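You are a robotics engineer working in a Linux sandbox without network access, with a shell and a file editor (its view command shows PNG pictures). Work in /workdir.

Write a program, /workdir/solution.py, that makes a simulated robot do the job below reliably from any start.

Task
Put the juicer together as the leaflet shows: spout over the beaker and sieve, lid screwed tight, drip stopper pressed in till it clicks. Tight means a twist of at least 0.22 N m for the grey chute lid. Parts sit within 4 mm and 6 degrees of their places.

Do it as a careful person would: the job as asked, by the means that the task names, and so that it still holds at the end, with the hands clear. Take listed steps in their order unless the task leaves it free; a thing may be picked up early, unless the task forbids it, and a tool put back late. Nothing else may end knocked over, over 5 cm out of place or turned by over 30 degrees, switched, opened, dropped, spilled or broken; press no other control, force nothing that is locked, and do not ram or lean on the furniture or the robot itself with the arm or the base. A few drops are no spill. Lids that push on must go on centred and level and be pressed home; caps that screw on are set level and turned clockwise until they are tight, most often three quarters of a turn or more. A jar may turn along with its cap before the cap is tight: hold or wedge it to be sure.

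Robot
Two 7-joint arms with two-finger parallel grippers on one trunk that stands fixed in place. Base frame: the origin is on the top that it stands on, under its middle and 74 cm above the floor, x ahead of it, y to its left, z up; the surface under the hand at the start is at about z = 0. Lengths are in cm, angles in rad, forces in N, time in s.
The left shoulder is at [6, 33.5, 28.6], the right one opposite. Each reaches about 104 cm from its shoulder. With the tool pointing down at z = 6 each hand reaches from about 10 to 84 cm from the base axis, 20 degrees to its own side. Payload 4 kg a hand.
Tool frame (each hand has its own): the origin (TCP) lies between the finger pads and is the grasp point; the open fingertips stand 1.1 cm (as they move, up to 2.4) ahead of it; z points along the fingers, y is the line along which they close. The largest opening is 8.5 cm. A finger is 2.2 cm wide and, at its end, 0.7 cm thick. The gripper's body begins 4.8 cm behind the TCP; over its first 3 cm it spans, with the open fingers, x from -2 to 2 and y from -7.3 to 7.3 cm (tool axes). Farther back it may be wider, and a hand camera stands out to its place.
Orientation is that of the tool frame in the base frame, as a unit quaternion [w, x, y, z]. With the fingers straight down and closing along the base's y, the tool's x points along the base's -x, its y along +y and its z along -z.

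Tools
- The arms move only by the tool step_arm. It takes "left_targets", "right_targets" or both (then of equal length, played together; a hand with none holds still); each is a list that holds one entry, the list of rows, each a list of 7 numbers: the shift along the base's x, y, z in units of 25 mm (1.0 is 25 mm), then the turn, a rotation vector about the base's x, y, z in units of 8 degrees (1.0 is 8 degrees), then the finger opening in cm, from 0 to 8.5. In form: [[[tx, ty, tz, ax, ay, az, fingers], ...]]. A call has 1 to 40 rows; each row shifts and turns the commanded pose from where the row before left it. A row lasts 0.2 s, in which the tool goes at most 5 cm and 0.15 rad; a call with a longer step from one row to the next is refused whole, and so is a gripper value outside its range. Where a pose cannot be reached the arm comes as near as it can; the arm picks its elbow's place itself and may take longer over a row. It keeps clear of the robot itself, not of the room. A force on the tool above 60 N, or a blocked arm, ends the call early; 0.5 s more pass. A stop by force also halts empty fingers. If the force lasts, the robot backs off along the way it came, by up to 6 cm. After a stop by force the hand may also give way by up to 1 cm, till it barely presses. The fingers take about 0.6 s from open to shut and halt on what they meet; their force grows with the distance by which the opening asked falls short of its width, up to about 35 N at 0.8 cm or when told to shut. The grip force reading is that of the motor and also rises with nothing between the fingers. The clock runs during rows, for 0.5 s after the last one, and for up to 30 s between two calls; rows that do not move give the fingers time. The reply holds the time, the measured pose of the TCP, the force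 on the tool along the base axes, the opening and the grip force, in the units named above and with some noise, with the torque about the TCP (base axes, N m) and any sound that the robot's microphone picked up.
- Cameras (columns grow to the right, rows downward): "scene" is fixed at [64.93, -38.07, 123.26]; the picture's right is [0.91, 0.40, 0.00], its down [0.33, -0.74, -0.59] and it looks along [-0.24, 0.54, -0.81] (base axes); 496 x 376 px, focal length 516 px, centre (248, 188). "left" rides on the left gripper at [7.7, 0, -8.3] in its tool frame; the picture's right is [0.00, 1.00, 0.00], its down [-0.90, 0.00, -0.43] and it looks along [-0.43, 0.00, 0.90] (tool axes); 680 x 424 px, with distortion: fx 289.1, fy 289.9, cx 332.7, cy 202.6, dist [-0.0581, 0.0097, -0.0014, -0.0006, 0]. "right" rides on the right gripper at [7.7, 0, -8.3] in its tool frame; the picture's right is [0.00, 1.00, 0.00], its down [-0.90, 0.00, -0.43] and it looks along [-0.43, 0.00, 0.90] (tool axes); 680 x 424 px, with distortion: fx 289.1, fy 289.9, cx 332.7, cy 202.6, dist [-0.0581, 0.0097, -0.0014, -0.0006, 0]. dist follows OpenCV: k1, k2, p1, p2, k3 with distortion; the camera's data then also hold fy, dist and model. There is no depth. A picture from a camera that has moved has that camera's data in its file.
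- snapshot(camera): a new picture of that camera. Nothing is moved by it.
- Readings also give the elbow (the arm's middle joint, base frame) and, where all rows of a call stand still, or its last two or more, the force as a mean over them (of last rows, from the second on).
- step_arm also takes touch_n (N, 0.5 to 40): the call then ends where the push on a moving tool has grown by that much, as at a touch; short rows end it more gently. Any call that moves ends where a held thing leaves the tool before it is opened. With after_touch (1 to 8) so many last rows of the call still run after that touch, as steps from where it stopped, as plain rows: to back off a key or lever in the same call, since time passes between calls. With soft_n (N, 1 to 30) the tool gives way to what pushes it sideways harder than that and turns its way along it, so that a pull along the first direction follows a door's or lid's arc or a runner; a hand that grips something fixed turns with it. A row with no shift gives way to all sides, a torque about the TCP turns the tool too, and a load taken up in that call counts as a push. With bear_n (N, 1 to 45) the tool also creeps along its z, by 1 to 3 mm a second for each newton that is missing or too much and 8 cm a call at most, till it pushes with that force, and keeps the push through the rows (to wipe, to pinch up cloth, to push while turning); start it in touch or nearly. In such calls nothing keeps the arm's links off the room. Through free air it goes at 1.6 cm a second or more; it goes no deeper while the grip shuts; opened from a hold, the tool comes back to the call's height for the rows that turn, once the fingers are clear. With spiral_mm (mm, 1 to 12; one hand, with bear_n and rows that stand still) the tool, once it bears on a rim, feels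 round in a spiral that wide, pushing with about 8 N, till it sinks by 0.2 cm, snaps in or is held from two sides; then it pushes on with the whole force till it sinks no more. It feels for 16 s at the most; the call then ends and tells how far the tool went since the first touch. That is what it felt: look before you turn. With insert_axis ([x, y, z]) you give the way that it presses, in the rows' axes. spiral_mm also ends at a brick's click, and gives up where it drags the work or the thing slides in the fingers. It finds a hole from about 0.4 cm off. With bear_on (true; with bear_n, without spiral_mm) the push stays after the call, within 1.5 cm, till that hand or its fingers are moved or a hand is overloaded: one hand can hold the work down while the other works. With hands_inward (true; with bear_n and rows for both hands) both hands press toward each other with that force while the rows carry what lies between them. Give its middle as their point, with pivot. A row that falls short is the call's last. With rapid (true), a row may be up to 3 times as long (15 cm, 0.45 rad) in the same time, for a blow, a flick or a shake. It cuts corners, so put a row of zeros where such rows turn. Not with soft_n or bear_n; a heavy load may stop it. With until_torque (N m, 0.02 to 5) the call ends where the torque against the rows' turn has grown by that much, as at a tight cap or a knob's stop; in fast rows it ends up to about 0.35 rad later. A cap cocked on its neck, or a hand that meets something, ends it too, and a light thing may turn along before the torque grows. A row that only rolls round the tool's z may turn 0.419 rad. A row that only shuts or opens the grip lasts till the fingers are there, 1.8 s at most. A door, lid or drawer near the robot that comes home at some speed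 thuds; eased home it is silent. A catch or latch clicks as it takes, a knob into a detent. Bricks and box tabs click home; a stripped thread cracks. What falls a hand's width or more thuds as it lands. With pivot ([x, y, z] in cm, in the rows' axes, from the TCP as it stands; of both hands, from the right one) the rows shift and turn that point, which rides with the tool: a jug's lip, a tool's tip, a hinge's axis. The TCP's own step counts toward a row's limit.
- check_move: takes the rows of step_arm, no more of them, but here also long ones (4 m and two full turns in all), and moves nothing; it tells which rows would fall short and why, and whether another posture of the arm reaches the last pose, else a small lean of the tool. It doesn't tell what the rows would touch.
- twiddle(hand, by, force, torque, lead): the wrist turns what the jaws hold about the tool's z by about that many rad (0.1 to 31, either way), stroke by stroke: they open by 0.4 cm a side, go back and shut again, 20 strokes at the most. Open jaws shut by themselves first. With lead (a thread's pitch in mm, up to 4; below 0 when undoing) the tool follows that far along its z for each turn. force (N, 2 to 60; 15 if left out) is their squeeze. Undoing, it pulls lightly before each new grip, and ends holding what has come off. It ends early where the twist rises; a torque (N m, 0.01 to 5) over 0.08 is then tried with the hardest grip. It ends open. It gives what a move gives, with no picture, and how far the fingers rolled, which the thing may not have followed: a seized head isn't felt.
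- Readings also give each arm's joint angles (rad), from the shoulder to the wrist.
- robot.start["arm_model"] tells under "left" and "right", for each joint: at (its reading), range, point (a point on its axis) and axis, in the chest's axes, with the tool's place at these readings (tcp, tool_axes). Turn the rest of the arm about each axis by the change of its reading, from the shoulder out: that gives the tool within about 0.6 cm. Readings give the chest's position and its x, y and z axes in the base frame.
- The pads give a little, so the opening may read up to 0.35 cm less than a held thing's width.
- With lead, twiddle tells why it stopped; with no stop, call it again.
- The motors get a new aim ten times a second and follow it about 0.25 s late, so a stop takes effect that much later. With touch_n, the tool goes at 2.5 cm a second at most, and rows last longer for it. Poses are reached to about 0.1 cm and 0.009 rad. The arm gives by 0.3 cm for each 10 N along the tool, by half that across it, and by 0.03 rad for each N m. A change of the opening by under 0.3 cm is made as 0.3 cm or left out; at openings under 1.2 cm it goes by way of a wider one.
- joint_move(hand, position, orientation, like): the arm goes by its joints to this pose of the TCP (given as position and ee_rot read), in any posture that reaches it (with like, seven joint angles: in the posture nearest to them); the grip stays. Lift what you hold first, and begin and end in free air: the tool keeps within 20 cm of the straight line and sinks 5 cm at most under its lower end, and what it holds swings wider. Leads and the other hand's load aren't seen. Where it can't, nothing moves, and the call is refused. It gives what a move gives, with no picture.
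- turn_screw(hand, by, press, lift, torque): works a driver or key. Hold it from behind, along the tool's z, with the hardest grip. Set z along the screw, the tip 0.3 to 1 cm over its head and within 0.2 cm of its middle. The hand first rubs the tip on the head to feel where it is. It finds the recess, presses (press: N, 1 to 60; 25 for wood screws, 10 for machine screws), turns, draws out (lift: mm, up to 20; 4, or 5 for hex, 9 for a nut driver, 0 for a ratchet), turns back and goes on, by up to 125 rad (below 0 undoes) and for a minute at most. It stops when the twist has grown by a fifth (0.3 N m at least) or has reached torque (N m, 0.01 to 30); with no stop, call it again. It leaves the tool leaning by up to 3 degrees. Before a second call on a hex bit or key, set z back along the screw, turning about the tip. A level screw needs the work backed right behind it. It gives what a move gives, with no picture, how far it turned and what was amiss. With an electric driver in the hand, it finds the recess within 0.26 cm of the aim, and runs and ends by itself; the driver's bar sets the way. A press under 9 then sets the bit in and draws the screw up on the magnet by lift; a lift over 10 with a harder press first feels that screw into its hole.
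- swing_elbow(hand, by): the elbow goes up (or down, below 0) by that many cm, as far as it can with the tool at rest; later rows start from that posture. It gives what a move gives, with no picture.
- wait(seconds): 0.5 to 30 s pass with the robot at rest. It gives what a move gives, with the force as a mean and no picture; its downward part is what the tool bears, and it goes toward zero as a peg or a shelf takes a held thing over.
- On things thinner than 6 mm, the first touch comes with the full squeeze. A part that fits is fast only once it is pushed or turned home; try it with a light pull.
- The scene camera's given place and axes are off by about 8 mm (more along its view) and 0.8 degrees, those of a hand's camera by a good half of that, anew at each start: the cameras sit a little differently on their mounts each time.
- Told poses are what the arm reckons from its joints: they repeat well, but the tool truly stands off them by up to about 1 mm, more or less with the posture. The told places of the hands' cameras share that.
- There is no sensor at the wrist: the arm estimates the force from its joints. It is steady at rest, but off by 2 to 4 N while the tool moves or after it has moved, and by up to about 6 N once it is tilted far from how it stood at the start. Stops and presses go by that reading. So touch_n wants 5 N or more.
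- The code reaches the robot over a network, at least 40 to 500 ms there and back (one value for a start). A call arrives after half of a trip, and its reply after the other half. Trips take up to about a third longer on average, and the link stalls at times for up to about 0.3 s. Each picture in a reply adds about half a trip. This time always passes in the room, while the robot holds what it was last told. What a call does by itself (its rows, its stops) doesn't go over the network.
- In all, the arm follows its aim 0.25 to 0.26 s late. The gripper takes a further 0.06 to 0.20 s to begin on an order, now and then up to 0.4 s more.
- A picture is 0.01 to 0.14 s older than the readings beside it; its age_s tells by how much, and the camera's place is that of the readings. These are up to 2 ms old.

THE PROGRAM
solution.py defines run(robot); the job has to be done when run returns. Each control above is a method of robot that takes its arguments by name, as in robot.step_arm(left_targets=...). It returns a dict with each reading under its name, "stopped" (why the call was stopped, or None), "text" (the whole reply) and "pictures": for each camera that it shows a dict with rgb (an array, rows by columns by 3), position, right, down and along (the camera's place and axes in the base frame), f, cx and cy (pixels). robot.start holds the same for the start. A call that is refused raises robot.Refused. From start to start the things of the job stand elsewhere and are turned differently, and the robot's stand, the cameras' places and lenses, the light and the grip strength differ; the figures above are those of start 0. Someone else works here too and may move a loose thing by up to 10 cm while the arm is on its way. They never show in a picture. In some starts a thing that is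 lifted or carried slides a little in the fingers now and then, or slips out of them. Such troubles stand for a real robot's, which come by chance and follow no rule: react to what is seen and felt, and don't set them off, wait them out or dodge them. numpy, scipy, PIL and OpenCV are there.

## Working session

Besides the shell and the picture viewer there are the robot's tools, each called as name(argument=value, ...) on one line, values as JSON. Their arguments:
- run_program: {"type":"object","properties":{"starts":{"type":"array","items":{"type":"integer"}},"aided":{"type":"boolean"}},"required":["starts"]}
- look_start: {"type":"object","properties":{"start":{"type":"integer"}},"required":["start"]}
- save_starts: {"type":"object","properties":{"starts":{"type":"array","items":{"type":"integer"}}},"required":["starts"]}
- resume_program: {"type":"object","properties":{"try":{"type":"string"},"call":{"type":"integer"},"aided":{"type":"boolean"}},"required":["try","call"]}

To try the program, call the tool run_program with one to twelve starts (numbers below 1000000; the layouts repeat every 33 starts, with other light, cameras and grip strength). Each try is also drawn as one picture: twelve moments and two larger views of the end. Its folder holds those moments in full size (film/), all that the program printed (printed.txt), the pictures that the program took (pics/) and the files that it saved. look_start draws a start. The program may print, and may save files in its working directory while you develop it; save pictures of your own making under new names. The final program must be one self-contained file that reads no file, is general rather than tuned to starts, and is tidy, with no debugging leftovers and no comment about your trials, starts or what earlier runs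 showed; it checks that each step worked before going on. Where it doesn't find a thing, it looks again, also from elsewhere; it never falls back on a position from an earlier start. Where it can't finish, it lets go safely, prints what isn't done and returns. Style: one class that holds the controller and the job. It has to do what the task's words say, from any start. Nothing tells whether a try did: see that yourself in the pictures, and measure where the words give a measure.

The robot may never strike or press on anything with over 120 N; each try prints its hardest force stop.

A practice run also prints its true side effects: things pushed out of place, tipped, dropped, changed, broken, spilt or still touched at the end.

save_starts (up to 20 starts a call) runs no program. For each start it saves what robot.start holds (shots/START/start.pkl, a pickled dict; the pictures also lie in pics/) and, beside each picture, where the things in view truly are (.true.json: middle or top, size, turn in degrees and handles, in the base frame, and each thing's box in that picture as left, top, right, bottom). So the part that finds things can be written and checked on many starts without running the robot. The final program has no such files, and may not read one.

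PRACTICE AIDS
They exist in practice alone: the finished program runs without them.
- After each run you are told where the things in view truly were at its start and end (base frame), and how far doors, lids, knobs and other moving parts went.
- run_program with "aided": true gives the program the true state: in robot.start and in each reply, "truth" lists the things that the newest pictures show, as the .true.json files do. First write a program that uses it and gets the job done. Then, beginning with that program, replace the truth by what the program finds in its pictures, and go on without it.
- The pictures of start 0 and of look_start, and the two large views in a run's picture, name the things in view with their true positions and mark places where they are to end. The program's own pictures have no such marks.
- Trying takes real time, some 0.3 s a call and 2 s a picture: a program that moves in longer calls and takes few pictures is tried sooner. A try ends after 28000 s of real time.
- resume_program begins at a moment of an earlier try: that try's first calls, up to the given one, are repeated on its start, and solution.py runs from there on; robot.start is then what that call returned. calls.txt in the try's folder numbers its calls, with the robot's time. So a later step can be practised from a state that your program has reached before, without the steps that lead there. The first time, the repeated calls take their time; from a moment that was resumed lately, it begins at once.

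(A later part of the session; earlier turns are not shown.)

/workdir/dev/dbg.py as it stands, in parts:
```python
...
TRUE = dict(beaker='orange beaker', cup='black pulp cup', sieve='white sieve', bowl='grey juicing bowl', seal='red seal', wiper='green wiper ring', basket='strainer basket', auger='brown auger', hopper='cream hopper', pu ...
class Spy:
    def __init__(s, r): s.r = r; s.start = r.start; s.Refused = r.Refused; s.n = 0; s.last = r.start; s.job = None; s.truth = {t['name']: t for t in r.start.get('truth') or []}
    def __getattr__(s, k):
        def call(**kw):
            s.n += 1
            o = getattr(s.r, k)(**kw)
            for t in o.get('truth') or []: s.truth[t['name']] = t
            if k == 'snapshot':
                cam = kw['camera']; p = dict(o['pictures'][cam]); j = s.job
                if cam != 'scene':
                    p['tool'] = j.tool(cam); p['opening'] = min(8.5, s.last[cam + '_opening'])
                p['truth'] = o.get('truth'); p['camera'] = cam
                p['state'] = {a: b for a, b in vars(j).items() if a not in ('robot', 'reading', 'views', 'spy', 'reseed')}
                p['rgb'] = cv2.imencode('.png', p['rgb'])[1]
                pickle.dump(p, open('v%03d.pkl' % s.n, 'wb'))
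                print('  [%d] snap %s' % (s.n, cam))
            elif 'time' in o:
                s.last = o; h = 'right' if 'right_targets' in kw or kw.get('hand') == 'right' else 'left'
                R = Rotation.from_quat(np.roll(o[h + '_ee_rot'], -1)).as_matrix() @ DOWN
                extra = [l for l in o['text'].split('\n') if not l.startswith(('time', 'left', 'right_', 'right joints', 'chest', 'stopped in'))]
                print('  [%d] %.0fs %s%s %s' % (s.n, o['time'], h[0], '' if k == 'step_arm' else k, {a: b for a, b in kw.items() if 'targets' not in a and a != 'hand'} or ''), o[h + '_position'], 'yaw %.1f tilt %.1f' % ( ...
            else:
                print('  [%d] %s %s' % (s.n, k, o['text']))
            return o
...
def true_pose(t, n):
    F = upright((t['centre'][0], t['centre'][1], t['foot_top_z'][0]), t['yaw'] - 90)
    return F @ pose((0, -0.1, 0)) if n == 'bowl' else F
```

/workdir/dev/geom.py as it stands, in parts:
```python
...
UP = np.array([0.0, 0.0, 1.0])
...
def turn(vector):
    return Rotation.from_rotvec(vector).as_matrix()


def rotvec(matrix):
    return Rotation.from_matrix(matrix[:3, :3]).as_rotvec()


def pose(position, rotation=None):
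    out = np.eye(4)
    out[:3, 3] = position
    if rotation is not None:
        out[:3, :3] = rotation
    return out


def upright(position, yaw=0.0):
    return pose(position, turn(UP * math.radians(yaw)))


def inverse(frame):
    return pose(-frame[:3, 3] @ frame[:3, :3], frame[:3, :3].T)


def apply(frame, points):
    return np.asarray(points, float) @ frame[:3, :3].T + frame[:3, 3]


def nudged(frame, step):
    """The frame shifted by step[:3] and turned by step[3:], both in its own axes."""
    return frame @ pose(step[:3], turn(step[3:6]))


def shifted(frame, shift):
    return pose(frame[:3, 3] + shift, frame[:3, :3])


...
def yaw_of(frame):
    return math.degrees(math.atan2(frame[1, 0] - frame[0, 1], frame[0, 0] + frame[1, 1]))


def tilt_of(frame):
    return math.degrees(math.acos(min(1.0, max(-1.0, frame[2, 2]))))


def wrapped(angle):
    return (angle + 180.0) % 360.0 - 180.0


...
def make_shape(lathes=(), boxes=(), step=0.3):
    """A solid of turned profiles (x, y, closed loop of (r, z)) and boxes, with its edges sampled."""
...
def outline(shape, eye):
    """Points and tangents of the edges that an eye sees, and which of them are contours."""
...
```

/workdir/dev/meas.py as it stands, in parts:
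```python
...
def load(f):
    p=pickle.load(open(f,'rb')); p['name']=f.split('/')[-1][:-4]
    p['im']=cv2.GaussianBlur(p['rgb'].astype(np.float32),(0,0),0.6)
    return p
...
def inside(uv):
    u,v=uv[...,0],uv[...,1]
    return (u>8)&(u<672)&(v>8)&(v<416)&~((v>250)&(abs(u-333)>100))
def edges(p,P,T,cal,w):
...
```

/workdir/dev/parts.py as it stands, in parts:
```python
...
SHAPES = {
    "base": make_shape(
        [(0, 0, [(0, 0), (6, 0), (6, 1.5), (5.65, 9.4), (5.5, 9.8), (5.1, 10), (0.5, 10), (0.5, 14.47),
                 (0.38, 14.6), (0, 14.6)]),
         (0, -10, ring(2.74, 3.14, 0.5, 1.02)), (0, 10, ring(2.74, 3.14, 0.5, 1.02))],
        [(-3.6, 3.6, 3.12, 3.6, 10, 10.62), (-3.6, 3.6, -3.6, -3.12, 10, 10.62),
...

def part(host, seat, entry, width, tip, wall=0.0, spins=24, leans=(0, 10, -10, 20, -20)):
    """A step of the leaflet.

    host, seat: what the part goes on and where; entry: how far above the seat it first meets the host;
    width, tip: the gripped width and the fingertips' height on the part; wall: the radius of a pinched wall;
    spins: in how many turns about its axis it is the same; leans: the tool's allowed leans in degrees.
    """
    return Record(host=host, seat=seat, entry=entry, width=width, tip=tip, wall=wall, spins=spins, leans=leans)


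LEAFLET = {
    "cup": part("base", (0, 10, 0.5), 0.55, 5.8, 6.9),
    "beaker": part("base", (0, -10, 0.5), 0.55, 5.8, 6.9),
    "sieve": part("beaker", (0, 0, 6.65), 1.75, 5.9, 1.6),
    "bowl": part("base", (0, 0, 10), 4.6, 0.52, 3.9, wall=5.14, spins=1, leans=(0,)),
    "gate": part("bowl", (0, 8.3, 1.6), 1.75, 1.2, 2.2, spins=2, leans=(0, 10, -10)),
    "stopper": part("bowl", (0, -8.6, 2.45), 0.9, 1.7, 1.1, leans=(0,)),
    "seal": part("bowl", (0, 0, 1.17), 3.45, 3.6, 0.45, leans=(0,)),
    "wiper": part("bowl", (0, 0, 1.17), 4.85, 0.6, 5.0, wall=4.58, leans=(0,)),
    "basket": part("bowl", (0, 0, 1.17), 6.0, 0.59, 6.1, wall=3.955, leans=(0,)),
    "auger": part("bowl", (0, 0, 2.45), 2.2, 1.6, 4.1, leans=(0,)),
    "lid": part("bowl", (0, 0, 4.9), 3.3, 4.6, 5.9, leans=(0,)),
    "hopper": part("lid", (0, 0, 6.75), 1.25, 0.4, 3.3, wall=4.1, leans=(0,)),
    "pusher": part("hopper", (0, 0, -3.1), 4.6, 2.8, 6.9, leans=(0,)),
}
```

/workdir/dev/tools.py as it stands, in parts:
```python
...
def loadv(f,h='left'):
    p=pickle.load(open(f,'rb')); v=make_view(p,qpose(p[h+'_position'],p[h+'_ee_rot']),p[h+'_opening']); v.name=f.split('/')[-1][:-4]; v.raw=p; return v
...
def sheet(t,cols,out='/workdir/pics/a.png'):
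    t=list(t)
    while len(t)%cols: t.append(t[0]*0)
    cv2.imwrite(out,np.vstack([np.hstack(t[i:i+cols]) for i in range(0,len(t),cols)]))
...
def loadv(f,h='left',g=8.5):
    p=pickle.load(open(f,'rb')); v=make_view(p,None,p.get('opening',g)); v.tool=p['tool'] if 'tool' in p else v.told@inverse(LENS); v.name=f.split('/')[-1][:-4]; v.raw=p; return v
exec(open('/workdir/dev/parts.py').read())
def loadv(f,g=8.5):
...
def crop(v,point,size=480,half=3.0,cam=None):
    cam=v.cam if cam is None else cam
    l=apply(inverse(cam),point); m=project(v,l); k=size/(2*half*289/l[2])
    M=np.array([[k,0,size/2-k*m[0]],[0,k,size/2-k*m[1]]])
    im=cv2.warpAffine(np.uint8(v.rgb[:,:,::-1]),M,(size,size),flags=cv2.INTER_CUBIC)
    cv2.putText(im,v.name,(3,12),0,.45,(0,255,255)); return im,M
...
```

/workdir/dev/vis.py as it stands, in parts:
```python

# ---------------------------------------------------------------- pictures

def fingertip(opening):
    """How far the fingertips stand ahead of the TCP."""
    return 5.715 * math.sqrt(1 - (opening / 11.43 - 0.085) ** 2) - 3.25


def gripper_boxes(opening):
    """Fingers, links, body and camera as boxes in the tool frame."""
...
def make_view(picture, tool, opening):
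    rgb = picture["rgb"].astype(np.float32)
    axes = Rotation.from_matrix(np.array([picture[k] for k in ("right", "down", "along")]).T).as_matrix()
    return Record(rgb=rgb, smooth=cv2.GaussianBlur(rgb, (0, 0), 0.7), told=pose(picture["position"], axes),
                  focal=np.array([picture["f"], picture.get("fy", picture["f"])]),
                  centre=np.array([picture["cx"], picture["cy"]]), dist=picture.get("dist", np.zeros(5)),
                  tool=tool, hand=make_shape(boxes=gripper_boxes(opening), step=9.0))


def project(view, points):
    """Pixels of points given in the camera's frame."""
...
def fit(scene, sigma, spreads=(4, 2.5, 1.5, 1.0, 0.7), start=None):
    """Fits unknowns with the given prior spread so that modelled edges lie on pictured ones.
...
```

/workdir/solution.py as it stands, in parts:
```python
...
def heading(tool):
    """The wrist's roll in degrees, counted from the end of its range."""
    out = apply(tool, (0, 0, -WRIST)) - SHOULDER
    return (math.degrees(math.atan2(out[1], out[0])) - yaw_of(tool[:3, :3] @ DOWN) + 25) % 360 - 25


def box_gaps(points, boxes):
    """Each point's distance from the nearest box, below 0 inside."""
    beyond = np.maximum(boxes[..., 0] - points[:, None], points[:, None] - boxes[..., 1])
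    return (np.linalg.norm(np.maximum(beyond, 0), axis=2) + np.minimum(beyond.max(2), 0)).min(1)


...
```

```bash
cd /workdir; python3 - <<'EOF'
import pickle
s=pickle.load(open('shots/0/start.pkl','rb'))
m=s['arm_model']['left']
print(type(m), m if not isinstance(m,dict) else {k:v for k,v in m.items()})
print([k for k in s])
EOF
grep -n "stopped\|left the tool" runs/010_start21/printed.txt | cut -c1-400 | sed -n '1,3p'; sed -n '200,208p' runs/010_start21/calls.txt | cut -c1-300; ls runs/006_start0 | head -80
```

```text
<class 'dict'> {'at': [0.0555, 0.22131, 0.57299, 1.66784, -0.12462, 1.28927, -2.60106], 'range': [[-3.05433, 3.05433], [-2.19911, 2.19911], [-3.05433, 3.05433], [0.03491, 2.53073], [-3.05433, 3.05433], [-2.04204, 2.04204], [-3.05433, 3.05433]], 'point': [[6.0, 33.0, -12.83], [6.03, 33.54, 0.0], [10.68, 33.92, 20.53], [15.6, 33.11, 40.98], [33.07, 42.86, 35.1], [41.8, 48.09, 32.16], [41.8, 48.06, 15.41]], 'axis': [[0.0, 0.0, -1.0], [0.0555, 0.9985, 0.0], [0.2192, -0.0122, 0.9756], [-0.4814, 0.8684, 0.119], [0.8234, 0.4946, -0.2782], [-0.515, 0.8572, -0.0003], [-0.0001, -0.0005, -1.0]], 'slides': [False, False, False, False, False, False, False], 'tcp': [41.8, 48.06, 1.21], 'tool_axes': [[-1.0, -0.0005, 0.0001], [-0.0005, 1.0, -0.0005], [-0.0001, -0.0005, -1.0]]}
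['stopped', 'text', 'time', 'left_position', 'left_ee_rot', 'left_ft_force', 'left_moment', 'left_opening', 'left_finger_force', 'left_joint angles', 'left_elbow', 'right_position', 'right_ee_rot', 'right_ft_force', 'right_moment', 'right_opening', 'right_finger_force', 'right_joint angles', 'right_elbow', 'chest position', 'chest axes', 'pictures', 'arm_model']
47:  [30] 38s l {'touch_n': 7} [23.47, 45.13, 10.3] yaw -119.5 tilt 10.0 F [-0.2, -1.0, -0.6] Mz 0.11 g 5.56 40.6 j4 2.41 j7 0.27 stopped in row 5 (left hand): the force on the tool changed by as much as was asked; the c 
85:  [50] 58s l {'touch_n': 7} [23.64, 24.89, 10.19] yaw 120.3 tilt 10.2 F [-2.5, -0.3, 1.7] Mz -0.02 g 5.56 41.1 j4 2.46 j7 0.60 stopped in row 5 (left hand): the force on the tool changed by as much as was asked; the c 
123:  [70] 79s l {'touch_n': 7} [23.63, 24.95, 11.65] yaw 120.0 tilt 10.3 F [-1.1, -0.9, 1.2] Mz -0.11 g 5.68 41.0 j4 2.44 j7 0.58 stopped in row 9 (left hand): the force on the tool changed by as much as was asked; the c 
200 209.0 s snapshot
201 210.4 s step_arm
202 211.6 s step_arm
203 211.7 s snapshot
204 212.9 s step_arm
205 212.9 s snapshot
206 214.9 s step_arm
207 214.9 s snapshot
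208 223.6 s step_arm
base_0_-8.pkl
base_0_-8.png
base_0_20.pkl
base_0_20.png
base_120_-8.pkl
base_120_-8.png
base_120_20.pkl
base_120_20.png
base_180_-8.pkl
base_180_-8.png
base_180_20.pkl
base_180_20.png
base_240_-8.pkl
base_240_-8.png
base_240_20.pkl
base_240_20.png
base_290_-8.pkl
base_290_-8.png
base_290_20.pkl
base_290_20.png
base_60_-8.pkl
base_60_-8.png
base_60_20.pkl
base_60_20.png
basket_160_-10.pkl
basket_160_-10.png
basket_230_0.pkl
basket_230_0.png
basket_30_20.pkl
basket_30_20.png
basket_90_-10.pkl
basket_90_-10.png
bowl_150_-12.pkl
bowl_150_-12.png
bowl_150_20.pkl
bowl_150_20.png
bowl_210_-12.pkl
bowl_210_-12.png
bowl_210_20.pkl
bowl_210_20.png
bowl_270_-12.pkl
bowl_270_-12.png
bowl_270_20.pkl
bowl_270_20.png
bowl_30_-12.pkl
bowl_30_-12.png
bowl_30_20.pkl
bowl_30_20.png
bowl_90_-12.pkl
bowl_90_-12.png
bowl_90_20.pkl
bowl_90_20.png
calls.txt
film
film.png
gate_160_-15.pkl
gate_160_-15.png
gate_230_10.pkl
gate_230_10.png
gate_90_-20.pkl
gate_90_-20.png
grip0.pkl
grip0.png
grip1.pkl
grip1.png
grip2.pkl
grip2.png
grip_17.pkl
grip_17.png
grip_36.pkl
grip_36.png
grip_4.pkl
grip_4.png
grip_60.pkl
grip_60.png
own17.pkl
own17.png
own36.pkl
own36.png
own4.pkl
```

```bash
cd /workdir; cat > /tmp/a.py <<'EOF'
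exec(open('/workdir/dev/tools.py').read())
T=[]
for n in (169+2,174):
    v=loadv('/workdir/runs/010_start21/v%03d.pkl'%n); s=v.state
    im,M=crop(v,(23.6,35.1,14),half=7,size=520); T.append(im)
for n in ('grip_36',):
    im=cv2.imread('/workdir/runs/006_start0/%s.png'%n); print(im.shape); T.append(cv2.resize(im[30:330,190:490],(520,520),interpolation=cv2.INTER_CUBIC))
for n in (140,146,148):
    v=loadv('/workdir/runs/010_start21/v%03d.pkl'%n); s=v.state
    im,M=crop(v,(23.6,26.6,14),half=3.5,size=520); T.append(im)
sheet(T,3)
EOF
python3 /tmp/a.py
```

```text
(424, 680, 3)
```

View /workdir/pics/a.png

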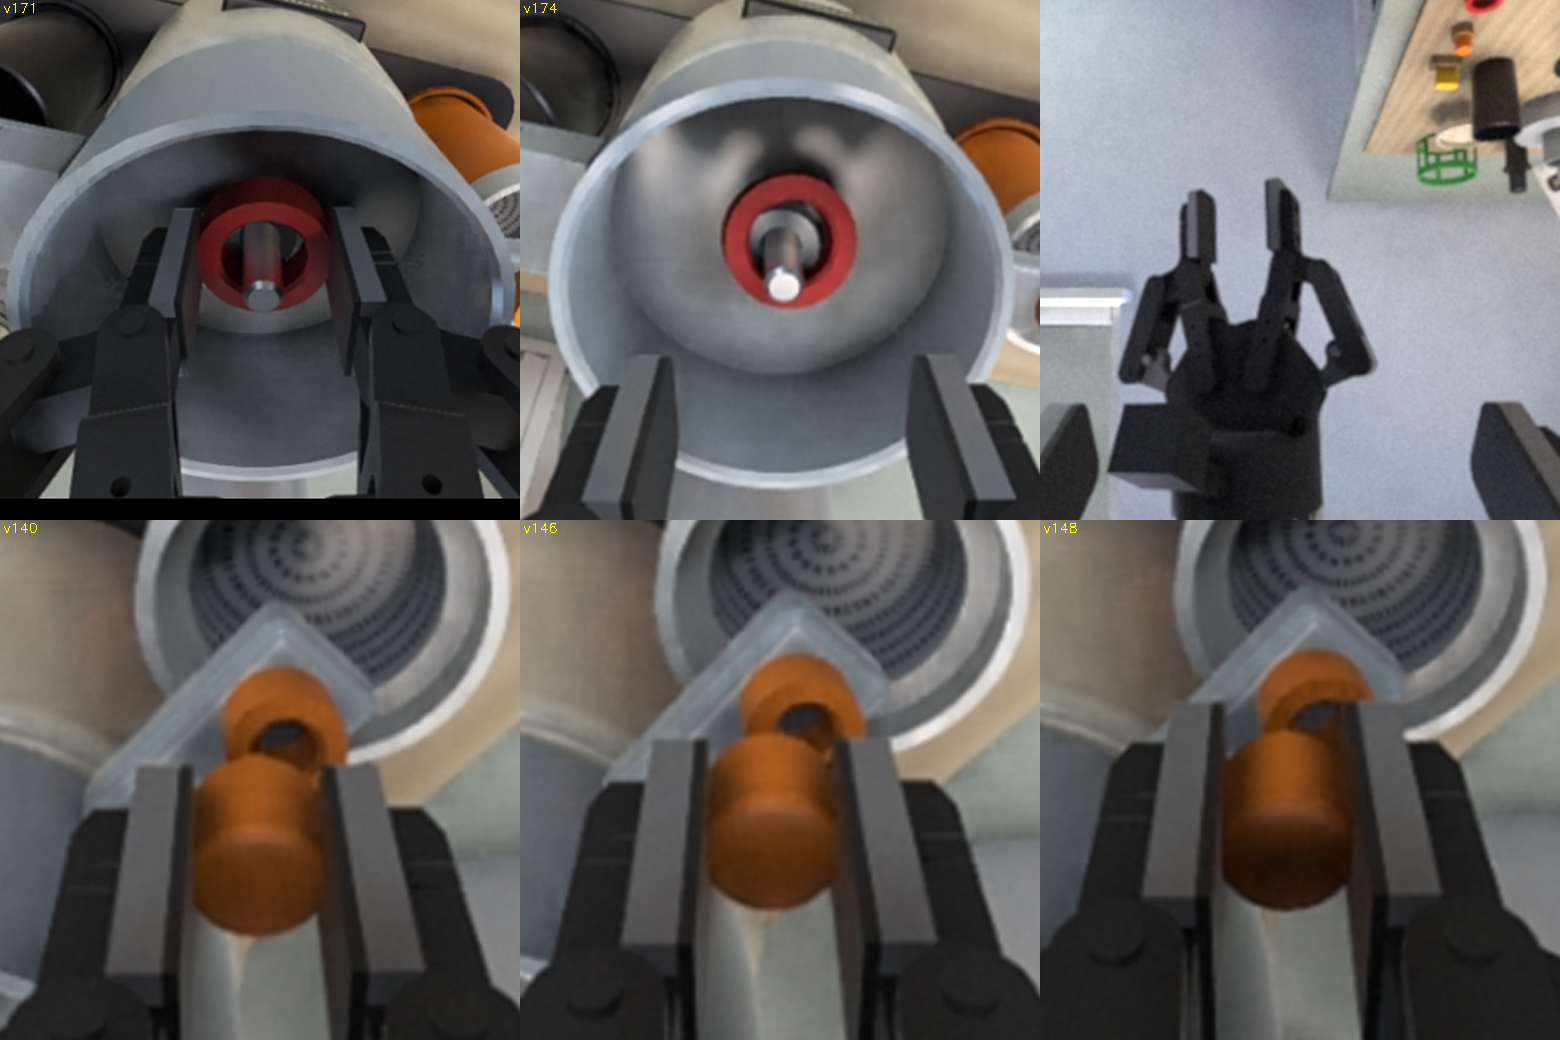

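```bash
cd /workdir; cat > dev/search.py <<'EOF'


def edge_map(view):
    """For eight directions, how clearly each pixel lies on an edge across that direction."""
    colour = np.sqrt(np.maximum(view.smooth, 0) + 12) * 22
    across, down = (cv2.Sobel(colour, -1, *order, scale=0.125) for order in ((1, 0), (0, 1)))
    slopes = np.array([np.linalg.norm(across * math.cos(a) + down * math.sin(a), axis=2)
                       for a in np.arange(8) * math.pi / 8])
    clear = np.maximum(slopes - np.roll(slopes, 4, 0), 0) ** 2
    layers = np.array([cv2.GaussianBlur(cv2.dilate(layer, None), (0, 0), 0.7) for layer in clear / (clear + 25)])
    layers[:, [0, -1]] = layers[:, :, [0, -1]] = CHANCE
    return layers


def match(view, camera, shape, frames):
    """How well the outline lies on pictured edges in each of these poses, which must be much alike."""
    if view.edges is None:
        view.edges = edge_map(view)
    local = inverse(camera) @ frames
    middle = local[len(local) // 2]
    points, tangents, contour = outline(shape, inverse(middle)[:3, 3])
    chosen = np.linspace(0, len(points) - 1, min(len(points), 130)).astype(int)
    points, weights = points[chosen], np.where(contour[chosen], 1.0, 0.5)
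    along = project(view, apply(middle, points + 0.01 * tangents[chosen])) - project(view, apply(middle, points))
    layer = (np.round(np.arctan2(along[:, 1], along[:, 0]) * 8 / math.pi).astype(int) + 4) % 8
    pixels = project(view, np.float32(points @ local[:, :3, :3].transpose(0, 2, 1) + local[:, None, :3, 3]))
    column, row = np.clip(np.round(pixels), 0, np.array(view.edges.shape[:0:-1]) - 1).astype(int).transpose(2, 0, 1)
    return view.edges[layer, row, column] @ weights / weights.sum()
EOF
python3 - <<'EOF'
s=open('/workdir/dev/vis.py').read()
s=s.replace("tool=tool, hand=make_shape(boxes=gripper_boxes(opening), step=9.0))","tool=tool, hand=make_shape(boxes=gripper_boxes(opening), step=9.0), edges=None)")
s=s.replace("# ---------------------------------------------------------------- pictures\n","# ---------------------------------------------------------------- pictures\n\nCHANCE = 0.25\n\n")
open('/workdir/dev/vis.py','w').write(s)
s=open('/workdir/dev/parts.py').read()
s=s.replace("(0, 10, 0.5), 0.55","(0, 10, 0.58), 0.5").replace("(0, -10, 0.5), 0.55","(0, -10, 0.58), 0.5")
s=s.replace("3.45, 3.6, 0.45, leans=(0,)","3.45, 3.6, 0.6, leans=(3,-3)")
open('/workdir/dev/parts.py','w').write(s)
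EOF
cat > dev/job1.py <<'EOF'


# ---------------------------------------------------------------- the robot

DOWN = np.diag([-1.0, 1.0, -1.0])
SHOULDER = np.array([6.0, 33.5, 28.6])
WRIST = 31.0
LENS, SIGHT = np.array([7.7, 0.0, -8.3]), np.array([-0.43, 0.0, 0.903])
SLIDES = np.array([(x, 0, z, 0, pitch, 0) for x in np.arange(-8, 9) * 0.14 for z in np.arange(-8, 9) * 0.14
                   for pitch in np.arange(-5, 6) * 0.05])


def tool_axes(yaw, lean=0.0):
    return turn(UP * math.radians(yaw)) @ turn([0, math.radians(lean), 0]) @ DOWN


def heading(tool):
    """The wrist's roll in degrees, counted from the end of its range."""
    out = apply(tool, (0, 0, -WRIST)) - SHOULDER
    return (math.degrees(math.atan2(out[1], out[0])) - yaw_of(tool[:3, :3] @ DOWN) + 25) % 360 - 25


def viewpoint(target, distance, yaw, lean):
    """The tool pose from which its camera looks at the target."""
    axes = tool_axes(yaw, lean)
    return pose(np.asarray(target) - axes @ (LENS + distance * SIGHT), axes)


def box_gaps(points, boxes):
    """Each point's distance from the nearest box, below 0 inside."""
    beyond = np.maximum(boxes[..., 0] - points[:, None], points[:, None] - boxes[..., 1])
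    return (np.linalg.norm(np.maximum(beyond, 0), axis=2) + np.minimum(beyond.max(2), 0)).min(1)


class Setback(Exception):
    """A step went wrong and has to be begun again."""


class Job:
    def __init__(self, robot):
        self.robot = robot
        self.reading = robot.start
        self.jaws = {"left": 8.5, "right": 8.5}
        self.mount = np.zeros(6)
        self.where = {}
        self.held = self.grip = self.first_grip = None
        self.clicked = False

    def tool(self, hand="left"):
        w, x, y, z = self.reading[hand + "_ee_rot"]
        return pose(self.reading[hand + "_position"], Rotation.from_quat([x, y, z, w]).as_matrix())

    def follow(self, path, hand="left", speed=4.0, jaws=None, rest=0, **options):
        if jaws is not None:
            self.jaws[hand] = jaws
        rows, last = [], self.tool(hand)
        for frame in path:
            shift, spin = frame[:3, 3] - last[:3, 3], rotvec(frame[:3, :3] @ last[:3, :3].T)
            count = max(1, math.ceil(np.linalg.norm(shift) / speed), math.ceil(np.linalg.norm(spin) / 0.145))
            rows += [np.r_[shift / 2.5, np.degrees(spin) / 8] / count] * count
            last = frame
        rows = [[*map(float, row), float(self.jaws[hand])] for row in rows + [np.zeros(6)] * rest]
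        for first in range(0, len(rows), 40):
            self.reading = self.robot.step_arm(**{hand + "_targets": [rows[first:first + 40]]}, **options)
            stopped = self.reading["stopped"]
            self.clicked |= "click" in self.reading["text"]
            if self.held:
                self.where[self.held] = self.tool() @ self.grip
                if "left the tool" in (stopped or "") or self.reading["left_opening"] < 0.5 * LEAFLET[self.held].width:
                    self.lose("slipped out of the fingers")
            if stopped and not options:
                raise Setback("the arm was stopped on its way")
            if stopped:
                return

    def lose(self, why):
        self.last_seen = self.where.pop(self.held)[:3, 3]
        self.held = None
        raise Setback(why)

    def shift(self, by, hand="left", **options):
        self.follow([shifted(self.tool(hand), by)], hand, **options)

    def set_jaws(self, opening):
        self.follow([], jaws=opening, rest=1)

    def points(self, name):
        return apply(self.where[name], SHAPES[name].edges[::2, 0])

    def travel(self, goal, jaws=None):
        start = self.tool()
        ends = np.array([start[:3, 3], goal[:3, 3]]) - SHOULDER
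        radius, bearing = np.hypot(ends[:, 0], ends[:, 1]), np.arctan2(ends[:, 1], ends[:, 0])
        yaws = [yaw_of(frame[:3, :3] @ DOWN) for frame in (start, goal)]
        roll = math.degrees(self.reading["left_joint angles"][6]) + 155
        rough = math.degrees(bearing[1] - bearing[0]) - heading(goal) + roll
        swing = rough + wrapped(yaws[1] - yaws[0] - rough)
        leans = [rotvec(tool_axes(yaw).T @ frame[:3, :3]) for yaw, frame in zip(yaws, (start, goal))]
        count = max(1, math.ceil(np.linalg.norm(ends[1] - ends[0]) / 6), math.ceil(abs(swing) / 16))
        hand = make_shape(boxes=gripper_boxes(self.jaws["left"]), step=3.0).edges[:, 0]
        if self.held:
            hand = np.vstack([hand, apply(self.grip, SHAPES[self.held].edges[::8, 0])])
        others = np.vstack([self.points(n)[::3] for n in self.where if n != self.held] + [np.zeros((1, 3))])
        path, floors = [], []
        for s in np.linspace(0, 1, count + 1):
            r, b = np.interp(s, (0, 1), radius), np.interp(s, (0, 1), bearing)
            frame = pose(SHOULDER + (r * math.cos(b), r * math.sin(b), np.interp(s, (0, 1), ends[:, 2])),
                         tool_axes(yaws[0] + s * swing) @ turn(leans[0] + s * (leans[1] - leans[0])))
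            body = apply(frame, hand)
            near = np.linalg.norm(body[:, None, :2] - others[None, :, :2], axis=2) < 4.5
            lack = np.where(near, others[None, :, 2] + 2.0 - body[:, None, 2], -np.inf).max()
            path.append(frame)
            floors.append(frame[2, 3] + max(0.0, lack))
        floors = np.array(floors)
        heights = np.minimum(np.maximum.accumulate(floors), np.maximum.accumulate(floors[::-1])[::-1])
        heights = np.maximum(heights, np.maximum(np.r_[heights[1:], 0], np.r_[0, heights[:-1]]))
        for frame, height in zip(path, heights):
            frame[2, 3] = height
        self.follow(path + [goal], jaws=jaws)
        if np.linalg.norm((self.tool() - goal)[:3, 3]) > 1.5:
            raise Setback("the arm fell short")

    def look(self, hand="left"):
        return make_view(self.robot.snapshot(camera=hand)["pictures"][hand], self.tool(hand),
                         min(8.5, self.reading[hand + "_opening"]))

    def camera(self, view):
        return nudged(view.told, self.mount)

    def blockers(self, *but):
        return [(SHAPES[n], f) for n, f in self.where.items() if n not in but]

    def calibrate(self):
        base, views = self.where["base"], []
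        middle = apply(base, (0, 0, 10))
        for distance, yaw, lean in ((25, -260, -5), (22, -180, -35), (32, -180, -5), (24, -110, -5), (24, -40, 30)):
            self.travel(viewpoint(middle, distance, yaw, lean))
            views.append(self.look())
        others = self.blockers("base")
        x, shares = fit(lambda x: [(v, nudged(v.told, x[:6]), SHAPES["base"], nudged(base, np.r_[x[6:9], 0, 0, x[9]]), others)
                                   for v in views], [0.4] * 3 + [0.01] * 3 + [1, 1, 1, 0.05], (8, 6, 4, 2.5, 1.5, 1, 0.7, 0.7))
        self.mount, self.where["base"] = x[:6], nudged(base, np.r_[x[6:9], 0, 0, x[9]])
        print("mount", x[:6].round(4), "base", self.where["base"][:3, 3].round(3), yaw_of(self.where["base"]), shares.round(2))

    def refine(self, views, name, frame, sigma, spreads=(4, 2.5, 1.5, 1.0, 0.7)):
        """The part's pose near this one that fits the views best, and how much of its outline each shows."""
        others, middle = self.blockers(name), pose(SHAPES[name].middle * UP)
        place = lambda x: nudged(frame @ middle, x) @ inverse(middle)
        x, shares = fit(lambda x: [(v, self.camera(v), SHAPES[name], place(x), others) for v in views], sigma, spreads)
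        print("   fit", name, x[:3].round(3), np.degrees(x[3:]).round(2), shares.round(2), "->", place(x)[:3, 3].round(2))
        return place(x), shares

    def cost(self, tool, opening, others):
        out = apply(tool, (0, 0, -WRIST)) - SHOULDER
        reach = np.linalg.norm(out)
        total = ((heading(tool) - 160) / 110) ** 6 + ((heading(tool) - 170) / 150) ** 2
        total += math.exp(min(20, (25.8 - reach) * 2)) + math.exp(min(20, reach - 68))
        total += math.exp(min(20, 13 - np.linalg.norm((apply(tool, (8, 0, -9)) - SHOULDER)[:2])))
        boxes = np.reshape(gripper_boxes(opening) + [(4.5, 10.5, -2.5, 2.5, -12, -6)], (-1, 3, 2))
        boxes[:, 2, 0] = -40
        back = inverse(tool)
        for points in others:
            local = apply(back, points)
            local = local[(np.abs(local[:, :2]) < 13).all(1) & (local[:, 2] < 5)]
            if len(local):
                total += 10 * math.exp(-box_gaps(local, boxes).min() / 0.3)
        return total

    def goal(self, name):
        step = LEAFLET[name]
        return self.where[step.host] @ pose(step.seat)

    def gap(self, name):
        return min(8.5, LEAFLET[name].width + 1.6)

    def grips(self, name):
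        step = LEAFLET[name]
        for lean in step.leans:
            for side in (0, 180) if step.wall else (0,):
                for around in range(0, 360, 90) if step.spins == 1 else (0,):
                    pads = pose((0, step.wall, step.tip + 1.1), tool_axes(side, lean))
                    yield upright((0, 0, 0), around) @ pads @ pose((0, 0, 1.1 - fingertip(step.width))), lean

    def best_spin(self, name, frame, grip, opening, others):
        options = [frame @ upright((0, 0, 0), a) for a in np.arange(LEAFLET[name].spins) * 360 / LEAFLET[name].spins]
        costs = [self.cost(f @ grip, opening, others) for f in options]
        return min(costs), options[int(np.argmin(costs))]

    def plan(self, name):
        others = [self.points(n) for n in self.where if n != name]
        plans = []
        for grip, lean in self.grips(name):
            take, start = self.best_spin(name, self.where[name], grip, self.gap(name), others)
            put, end = self.best_spin(name, self.goal(name), grip, LEAFLET[name].width + 0.8, others)
            plans.append((take + put + (lean / 20) ** 2 + lean / 100, start, end, grip, lean, take, put))
        cost, start, end, grip, lean, take, put = min(plans, key=lambda p: p[0])
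        print(name, "plan", round(take, 2), round(put, 2), "lean", lean, "yaws", round(yaw_of((start @ grip)[:3, :3] @ DOWN)), round(yaw_of((end @ grip)[:3, :3] @ DOWN)))
        return start, inverse(self.goal(name)) @ end, grip

    def confirm(self, name, views):
        """Makes sure that the part still stands where it was seen."""
        frame, shares = self.refine(views, name, self.where[name], [1, 1, 0.05, 1e-4, 1e-4, 0.1 if LEAFLET[name].spins < 3 else 1e-4])
        if shares.min() < 0.5:
            self.last_seen = self.where.pop(name)[:3, 3]
            raise Setback("is no longer where it was")
        self.where[name] = frame

    def fetch(self, name):
        step = LEAFLET[name]
        if name not in self.where:
            self.find(name)
        self.where[name], spin, grip = self.plan(name)
        self.travel(shifted(self.where[name] @ grip, UP * 11), jaws=self.gap(name))
        views = [self.look()]
        self.confirm(name, views)
        top = SHAPES[name].edges[:, 0, 2].max()
        self.follow([shifted(self.where[name] @ grip, UP * (top - step.tip + 1))], speed=2.5)
        views.append(self.look())
        self.confirm(name, views)
        taking = self.where[name] @ grip
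        self.follow([shifted(taking, UP * (top - step.tip + 0.7)), taking], speed=0.5, touch_n=8)
        if (self.tool() - taking)[2, 3] > 0.4:
            raise Setback("something is in the way of the fingers")
        self.set_jaws(3.3 if name == "seal" else 0)
        if abs(self.reading["left_opening"] - step.width + 0.1) > 0.4:
            self.last_seen = self.where.pop(name)[:3, 3]
            raise Setback("the fingers missed it")
        self.held, self.first_grip = name, inverse(self.tool()) @ self.where[name]
        self.first_grip[1, 3] = inverse(grip)[1, 3]
        self.sense_grip()
        self.first_grip = self.grip
        self.shift(UP * 3, speed=1)
        return spin

    def sense_grip(self):
        """Looks how the held part lies in the fingers now."""
        view, name = self.look(), self.held
        shape, camera, others = SHAPES[name], self.camera(view), self.blockers(name)
        pads = pose((0, 0, fingertip(LEAFLET[name].width) - 0.8))
        grip = lambda x: nudged(pads, x) @ inverse(pads) @ self.first_grip
        scene = lambda x: [(view, camera, shape, view.tool @ grip(x), others)]
        x, (share,) = fit(scene, (0.1, 0.08, 0.04, 0.005, 0.007, 0.01))
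        rough = SLIDES[np.argmax(match(view, camera, shape, view.tool @ np.array([grip(x) for x in SLIDES])))]
        loose = (0.5, 0.1, 0.5, 0.02, 0.1, 0.05)
        slid, (better,) = max((fit(scene, loose, start=start) for start in (x, rough)), key=lambda result: result[1])
        print("   grip", name, x[:3].round(2), np.degrees(x[3:]).round(1), share.round(2), "| loose", slid[:3].round(2), np.degrees(slid[3:]).round(1), better.round(2), "SLID" * bool(better > share + 0.08))
        self.grip = grip(x)
        if better > share + 0.08:
            self.grip = self.first_grip = grip(slid)
        self.where[name] = view.tool @ self.grip
        return view

    def short(self, name):
        return (self.where[name] - self.goal(name))[2, 3]

    def insert(self, name, spin):
        step = LEAFLET[name]
        hover = lambda seat: shifted(seat, UP * (step.entry + 0.6)) @ inverse(self.grip)
        self.travel(hover(self.goal(name) @ spin))
        for _ in range(6):
            view = self.sense_grip()
            host, (share,) = self.refine([view], step.host, self.where[step.host], [0.1, 0.1, 0.01, 0.001, 0.001, 0.01 if step.host == "bowl" else 0.001], (2.5, 1.5, 1, 0.7))
            seat = (host if share > 0.45 else self.where[step.host]) @ pose(step.seat) @ spin
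            error = inverse(self.tool()) @ hover(seat)
            print("   off", error[:3, 3].round(2), np.degrees(rotvec(error)).round(1))
            if np.linalg.norm(error[:3, 3]) > 0.35 or np.linalg.norm(rotvec(error)) > 0.03:
                self.follow([hover(seat)], speed=1)
                continue
            self.follow([hover(seat), shifted(seat, -0.4 * UP) @ inverse(self.grip)], speed=0.3, touch_n=7)
            print("   short", self.short(name).round(2))
            if self.short(name) > step.play:
                self.follow([], rest=2, bear_n=10, spiral_mm=3, insert_axis=[0, 0, -1])
                print("   short", self.short(name).round(2))
            self.sense_grip()
            if self.short(name) <= step.play:
                return
            self.follow([hover(seat)], speed=1.5)
        raise Setback("does not go in")

    def release(self):
        name, self.held = self.held, None
        self.set_jaws(max(1.4, self.reading["left_opening"] + 0.8))

    def press_stopper(self):
        for force in (15, 25):
            if not self.clicked:
                self.follow([], rest=5, bear_n=force)
        self.release()
        if not self.clicked:
            self.shift(UP * 2.5, speed=1)
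            self.set_jaws(0)
            self.shift(-UP * 2.5, speed=0.3, touch_n=6)
            for force in (30, 45):
                if not self.clicked:
                    self.follow([], rest=5, bear_n=force)

    def screw_lid(self):
        self.release()
        self.reading = self.robot.twiddle(hand="left", by=12, force=30, torque=0.32, lead=4)
        self.jaws["left"] = self.reading["left_opening"]

    def check(self, name):
        self.shift(UP * 7, speed=2)
        view = self.look()
        sigma = [0.3, 0.3, 0.15, 0.02, 0.02, 0.05 if LEAFLET[name].spins < 3 else 1e-4]
        self.where[name], (share,) = self.refine([view], name, shifted(self.where[name], -UP * self.short(name)), sigma)
        error = inverse(self.goal(name)) @ self.where[name]
        print("   RESULT", name, error[:3, 3].round(2), round(tilt_of(error), 1), round(yaw_of(error), 1), share.round(2))
        self.where[name] = self.goal(name) @ upright(error[:3, 3] * (0.5, 0.5, 0), yaw_of(error))

    def put_on(self, name):
        self.insert(name, self.fetch(name))
        if name == "stopper":
            self.press_stopper()
        elif name == "lid":
            self.screw_lid()
        else:
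            self.release()
        self.check(name)

    def assemble(self, name):
        for _ in range(4):
            try:
                self.put_on(name)
                return True
            except Setback as why:
                print("SETBACK", name, why)
                if self.held:
                    return False
                self.follow([], jaws=self.gap(name), rest=1)
                self.shift(UP * 8)
        return False

    def survey(self):
        views = []
        for y in (65, 35, 5):
            self.travel(viewpoint((27, y, 0), 44, 180, 16))
            views.append(self.look())
        return views
EOF
python3 - <<'EOF'
s=open('/workdir/dev/parts.py').read()
s=s.replace("spins=24, leans=(0, 10, -10, 20, -20)):","spins=24, leans=(0, 10, -10, 20, -20), play=0.25):").replace("spins=spins, leans=leans)","spins=spins, leans=leans, play=play)")
s=s.replace("0.9, 1.7, 1.1, leans=(0,)","0.9, 1.7, 1.1, leans=(0,), play=0.6").replace('"lid": part("bowl", (0, 0, 4.9), 3.3, 4.6, 5.9, leans=(0,))','"lid": part("bowl", (0, 0, 5.3), 2.0, 4.6, 5.9, leans=(0,), play=0.6)')
s=s.replace("2.2, 1.6, 4.1, leans=(0,)","2.2, 1.6, 4.1, leans=(0,), play=0.8").replace("wall=4.1, leans=(0,)","wall=4.1, leans=(0,), play=0.6").replace("2.8, 6.9, leans=(0,)","2.8, 6.9, leans=(0,), play=0.8")
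open('/workdir/dev/parts.py','w').write(s)
s=open('/workdir/dev/dbg.py').read()
s=s.replace("s.job = None;","s.job = None; s.aim = None;")
s=s.replace("""                extra = [""","""                T = pose(o['left_position'], Rotation.from_quat(np.roll(o['left_ee_rot'], -1)).as_matrix())
                if s.aim is None or o['stopped'] or k != 'step_arm' or 'bear_n' in kw: s.aim = T
                else:
                    for r in kw.get('left_targets', [[]])[0]: s.aim = pose(s.aim[:3, 3] + 2.5 * np.array(r[:3]), turn(np.radians(8 * np.array(r[3:6]))) @ s.aim[:3, :3])
                lag = 'lag %s' % (T - s.aim)[:3, 3].round(2)
                extra = [""").replace("(o['stopped'] or '')[:90], extra or '')","lag, (o['stopped'] or '')[:150], extra or '')")
open('/workdir/dev/dbg.py','w').write(s)
EOF
cat > dev/e6.py <<'EOF'
def run(robot):
    spy = Spy(robot)
    class Aided(Job):
        def find(self, n):
            self.travel(viewpoint(self.last_seen * (1, 1, 0), 36, 180, 16)); self.look()
            t = spy.truth[TRUE[n]]; print('   FOUND', t)
            if t['tilt'] > 5: raise SystemExit
            self.where[n] = true_pose(t, n)
    job = Aided(spy); spy.job = job
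    for n in SHAPES: job.where[n] = true_pose(spy.truth[TRUE[n]], n)
    job.follow([pose((35, -25, 35), DOWN)], 'right')
    job.survey()
    job.calibrate()
    for n in LEAFLET: job.where[n][2, 3] += job.where['base'][2, 3] - 0.9
    try:
        for n in LEAFLET:
            ok = job.assemble(n)
            print('   TRUTH', spy.truth[TRUE[n]])
            if not ok: break
    except SystemExit: pass
EOF
cat dev/geom.py dev/vis.py dev/search.py dev/parts.py dev/job1.py dev/dbg.py dev/e6.py > solution.py; python3 -c "
import time
exec(open('solution.py').read())
import pickle
p=pickle.load(open('runs/010_start21/v085.pkl','rb')); p['rgb']=cv2.imdecode(p['rgb'],1)
class R: start=pickle.load(open('shots/0/start.pkl','rb'))
j=Job(R); vars(j).update(p['state']); j.first_grip=j.grip
j.look=lambda: make_view(p,p['tool'],p['opening'])
t=time.time(); j.sense_grip(); print(time.time()-t)
"
```

```text
   grip bowl [ 0.03 -0.06  0.11] [ 0.6  0.2 -0.1] 0.48 | loose [-0.07  0.    0.26] [ 0.2  0.2 -0.9] 0.56 
0.33876705169677734
```

```bash
cd /workdir; python3 - <<'EOF'
s=open('/workdir/dev/job1.py').read()
s=s.replace("""        grip = lambda x: nudged(pads, x) @ inverse(pads) @ self.first_grip
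""","""        curve = np.array([0, 0, 0, 0, 0, 1 / self.first_grip[1, 3] if LEAFLET[name].wall else 0])
        grip = lambda x: nudged(pads, x + x[0] * curve) @ inverse(pads) @ self.first_grip
""").replace("loose = (0.5, 0.1, 0.5, 0.02, 0.1, 0.05)","loose = (0.5, 0.1, 0.5, 0.02, 0.1, 0.02)")
open('/workdir/dev/job1.py','w').write(s)
EOF
cat dev/geom.py dev/vis.py dev/search.py dev/parts.py dev/job1.py dev/dbg.py dev/e6.py > solution.py; python3 -c "
import time
exec(open('solution.py').read())
import pickle
class R: start=pickle.load(open('shots/0/start.pkl','rb'))
for f in ('010_start21/v083','010_start21/v085','010_start21/v131','010_start21/v148','009_start21/v090','009_start21/v092','009_start21/v101','010_start21/v171'):
    p=pickle.load(open('runs/%s.pkl'%f,'rb')); p['rgb']=cv2.imdecode(p['rgb'],1)
    j=Job(R); vars(j).update(p['state']); j.first_grip=j.grip
    j.look=lambda: make_view(p,p['tool'],p['opening'])
    j.sense_grip()
"
```

```text
   grip bowl [ 0.    0.   -0.01] [ 0.   0.  -0.2] 0.69 | loose [ 0.    0.   -0.02] [ 0.1  0.  -0.2] 0.69 
   grip bowl [-0.01 -0.08  0.09] [ 0.6  0.2 -0.5] 0.48 | loose [-0.38  0.02  0.26] [ 0.1  0.2 -0.2] 0.69 SLID
   grip stopper [0.09 0.   0.06] [ 0.  -0.2  0. ] 0.66 | loose [-0.16  0.02  0.34] [-0.2  2.   0. ] 0.76 SLID
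   grip stopper [0.15 0.   0.02] [0.  0.1 0. ] 0.41 | loose [-0.31  0.04 -0.49] [-0.6  1.4  0. ] 0.84 SLID
   grip gate [ 0.04 -0.02  0.02] [-0.  -0.2 -0.1] 0.65 | loose [-0.2   0.    0.23] [-0.1  2.6 -0.9] 0.68 
   grip gate [0.02 0.   0.  ] [-0.1  0.   0. ] 0.72 | loose [ 0.16 -0.01 -0.25] [-0.7  5.2  0.2] 0.71 
   grip gate [ 0.   -0.02 -0.02] [-0.   0.2 -0.1] 0.7 | loose [ 0.15 -0.01 -0.29] [1.4 5.2 0.6] 0.77 
   grip seal [ 0.01  0.03 -0.06] [-0.  -0.2 -0. ] 0.74 | loose [ 0.05  0.03 -0.12] [-0.1 -0.1 -0. ] 0.77 
```

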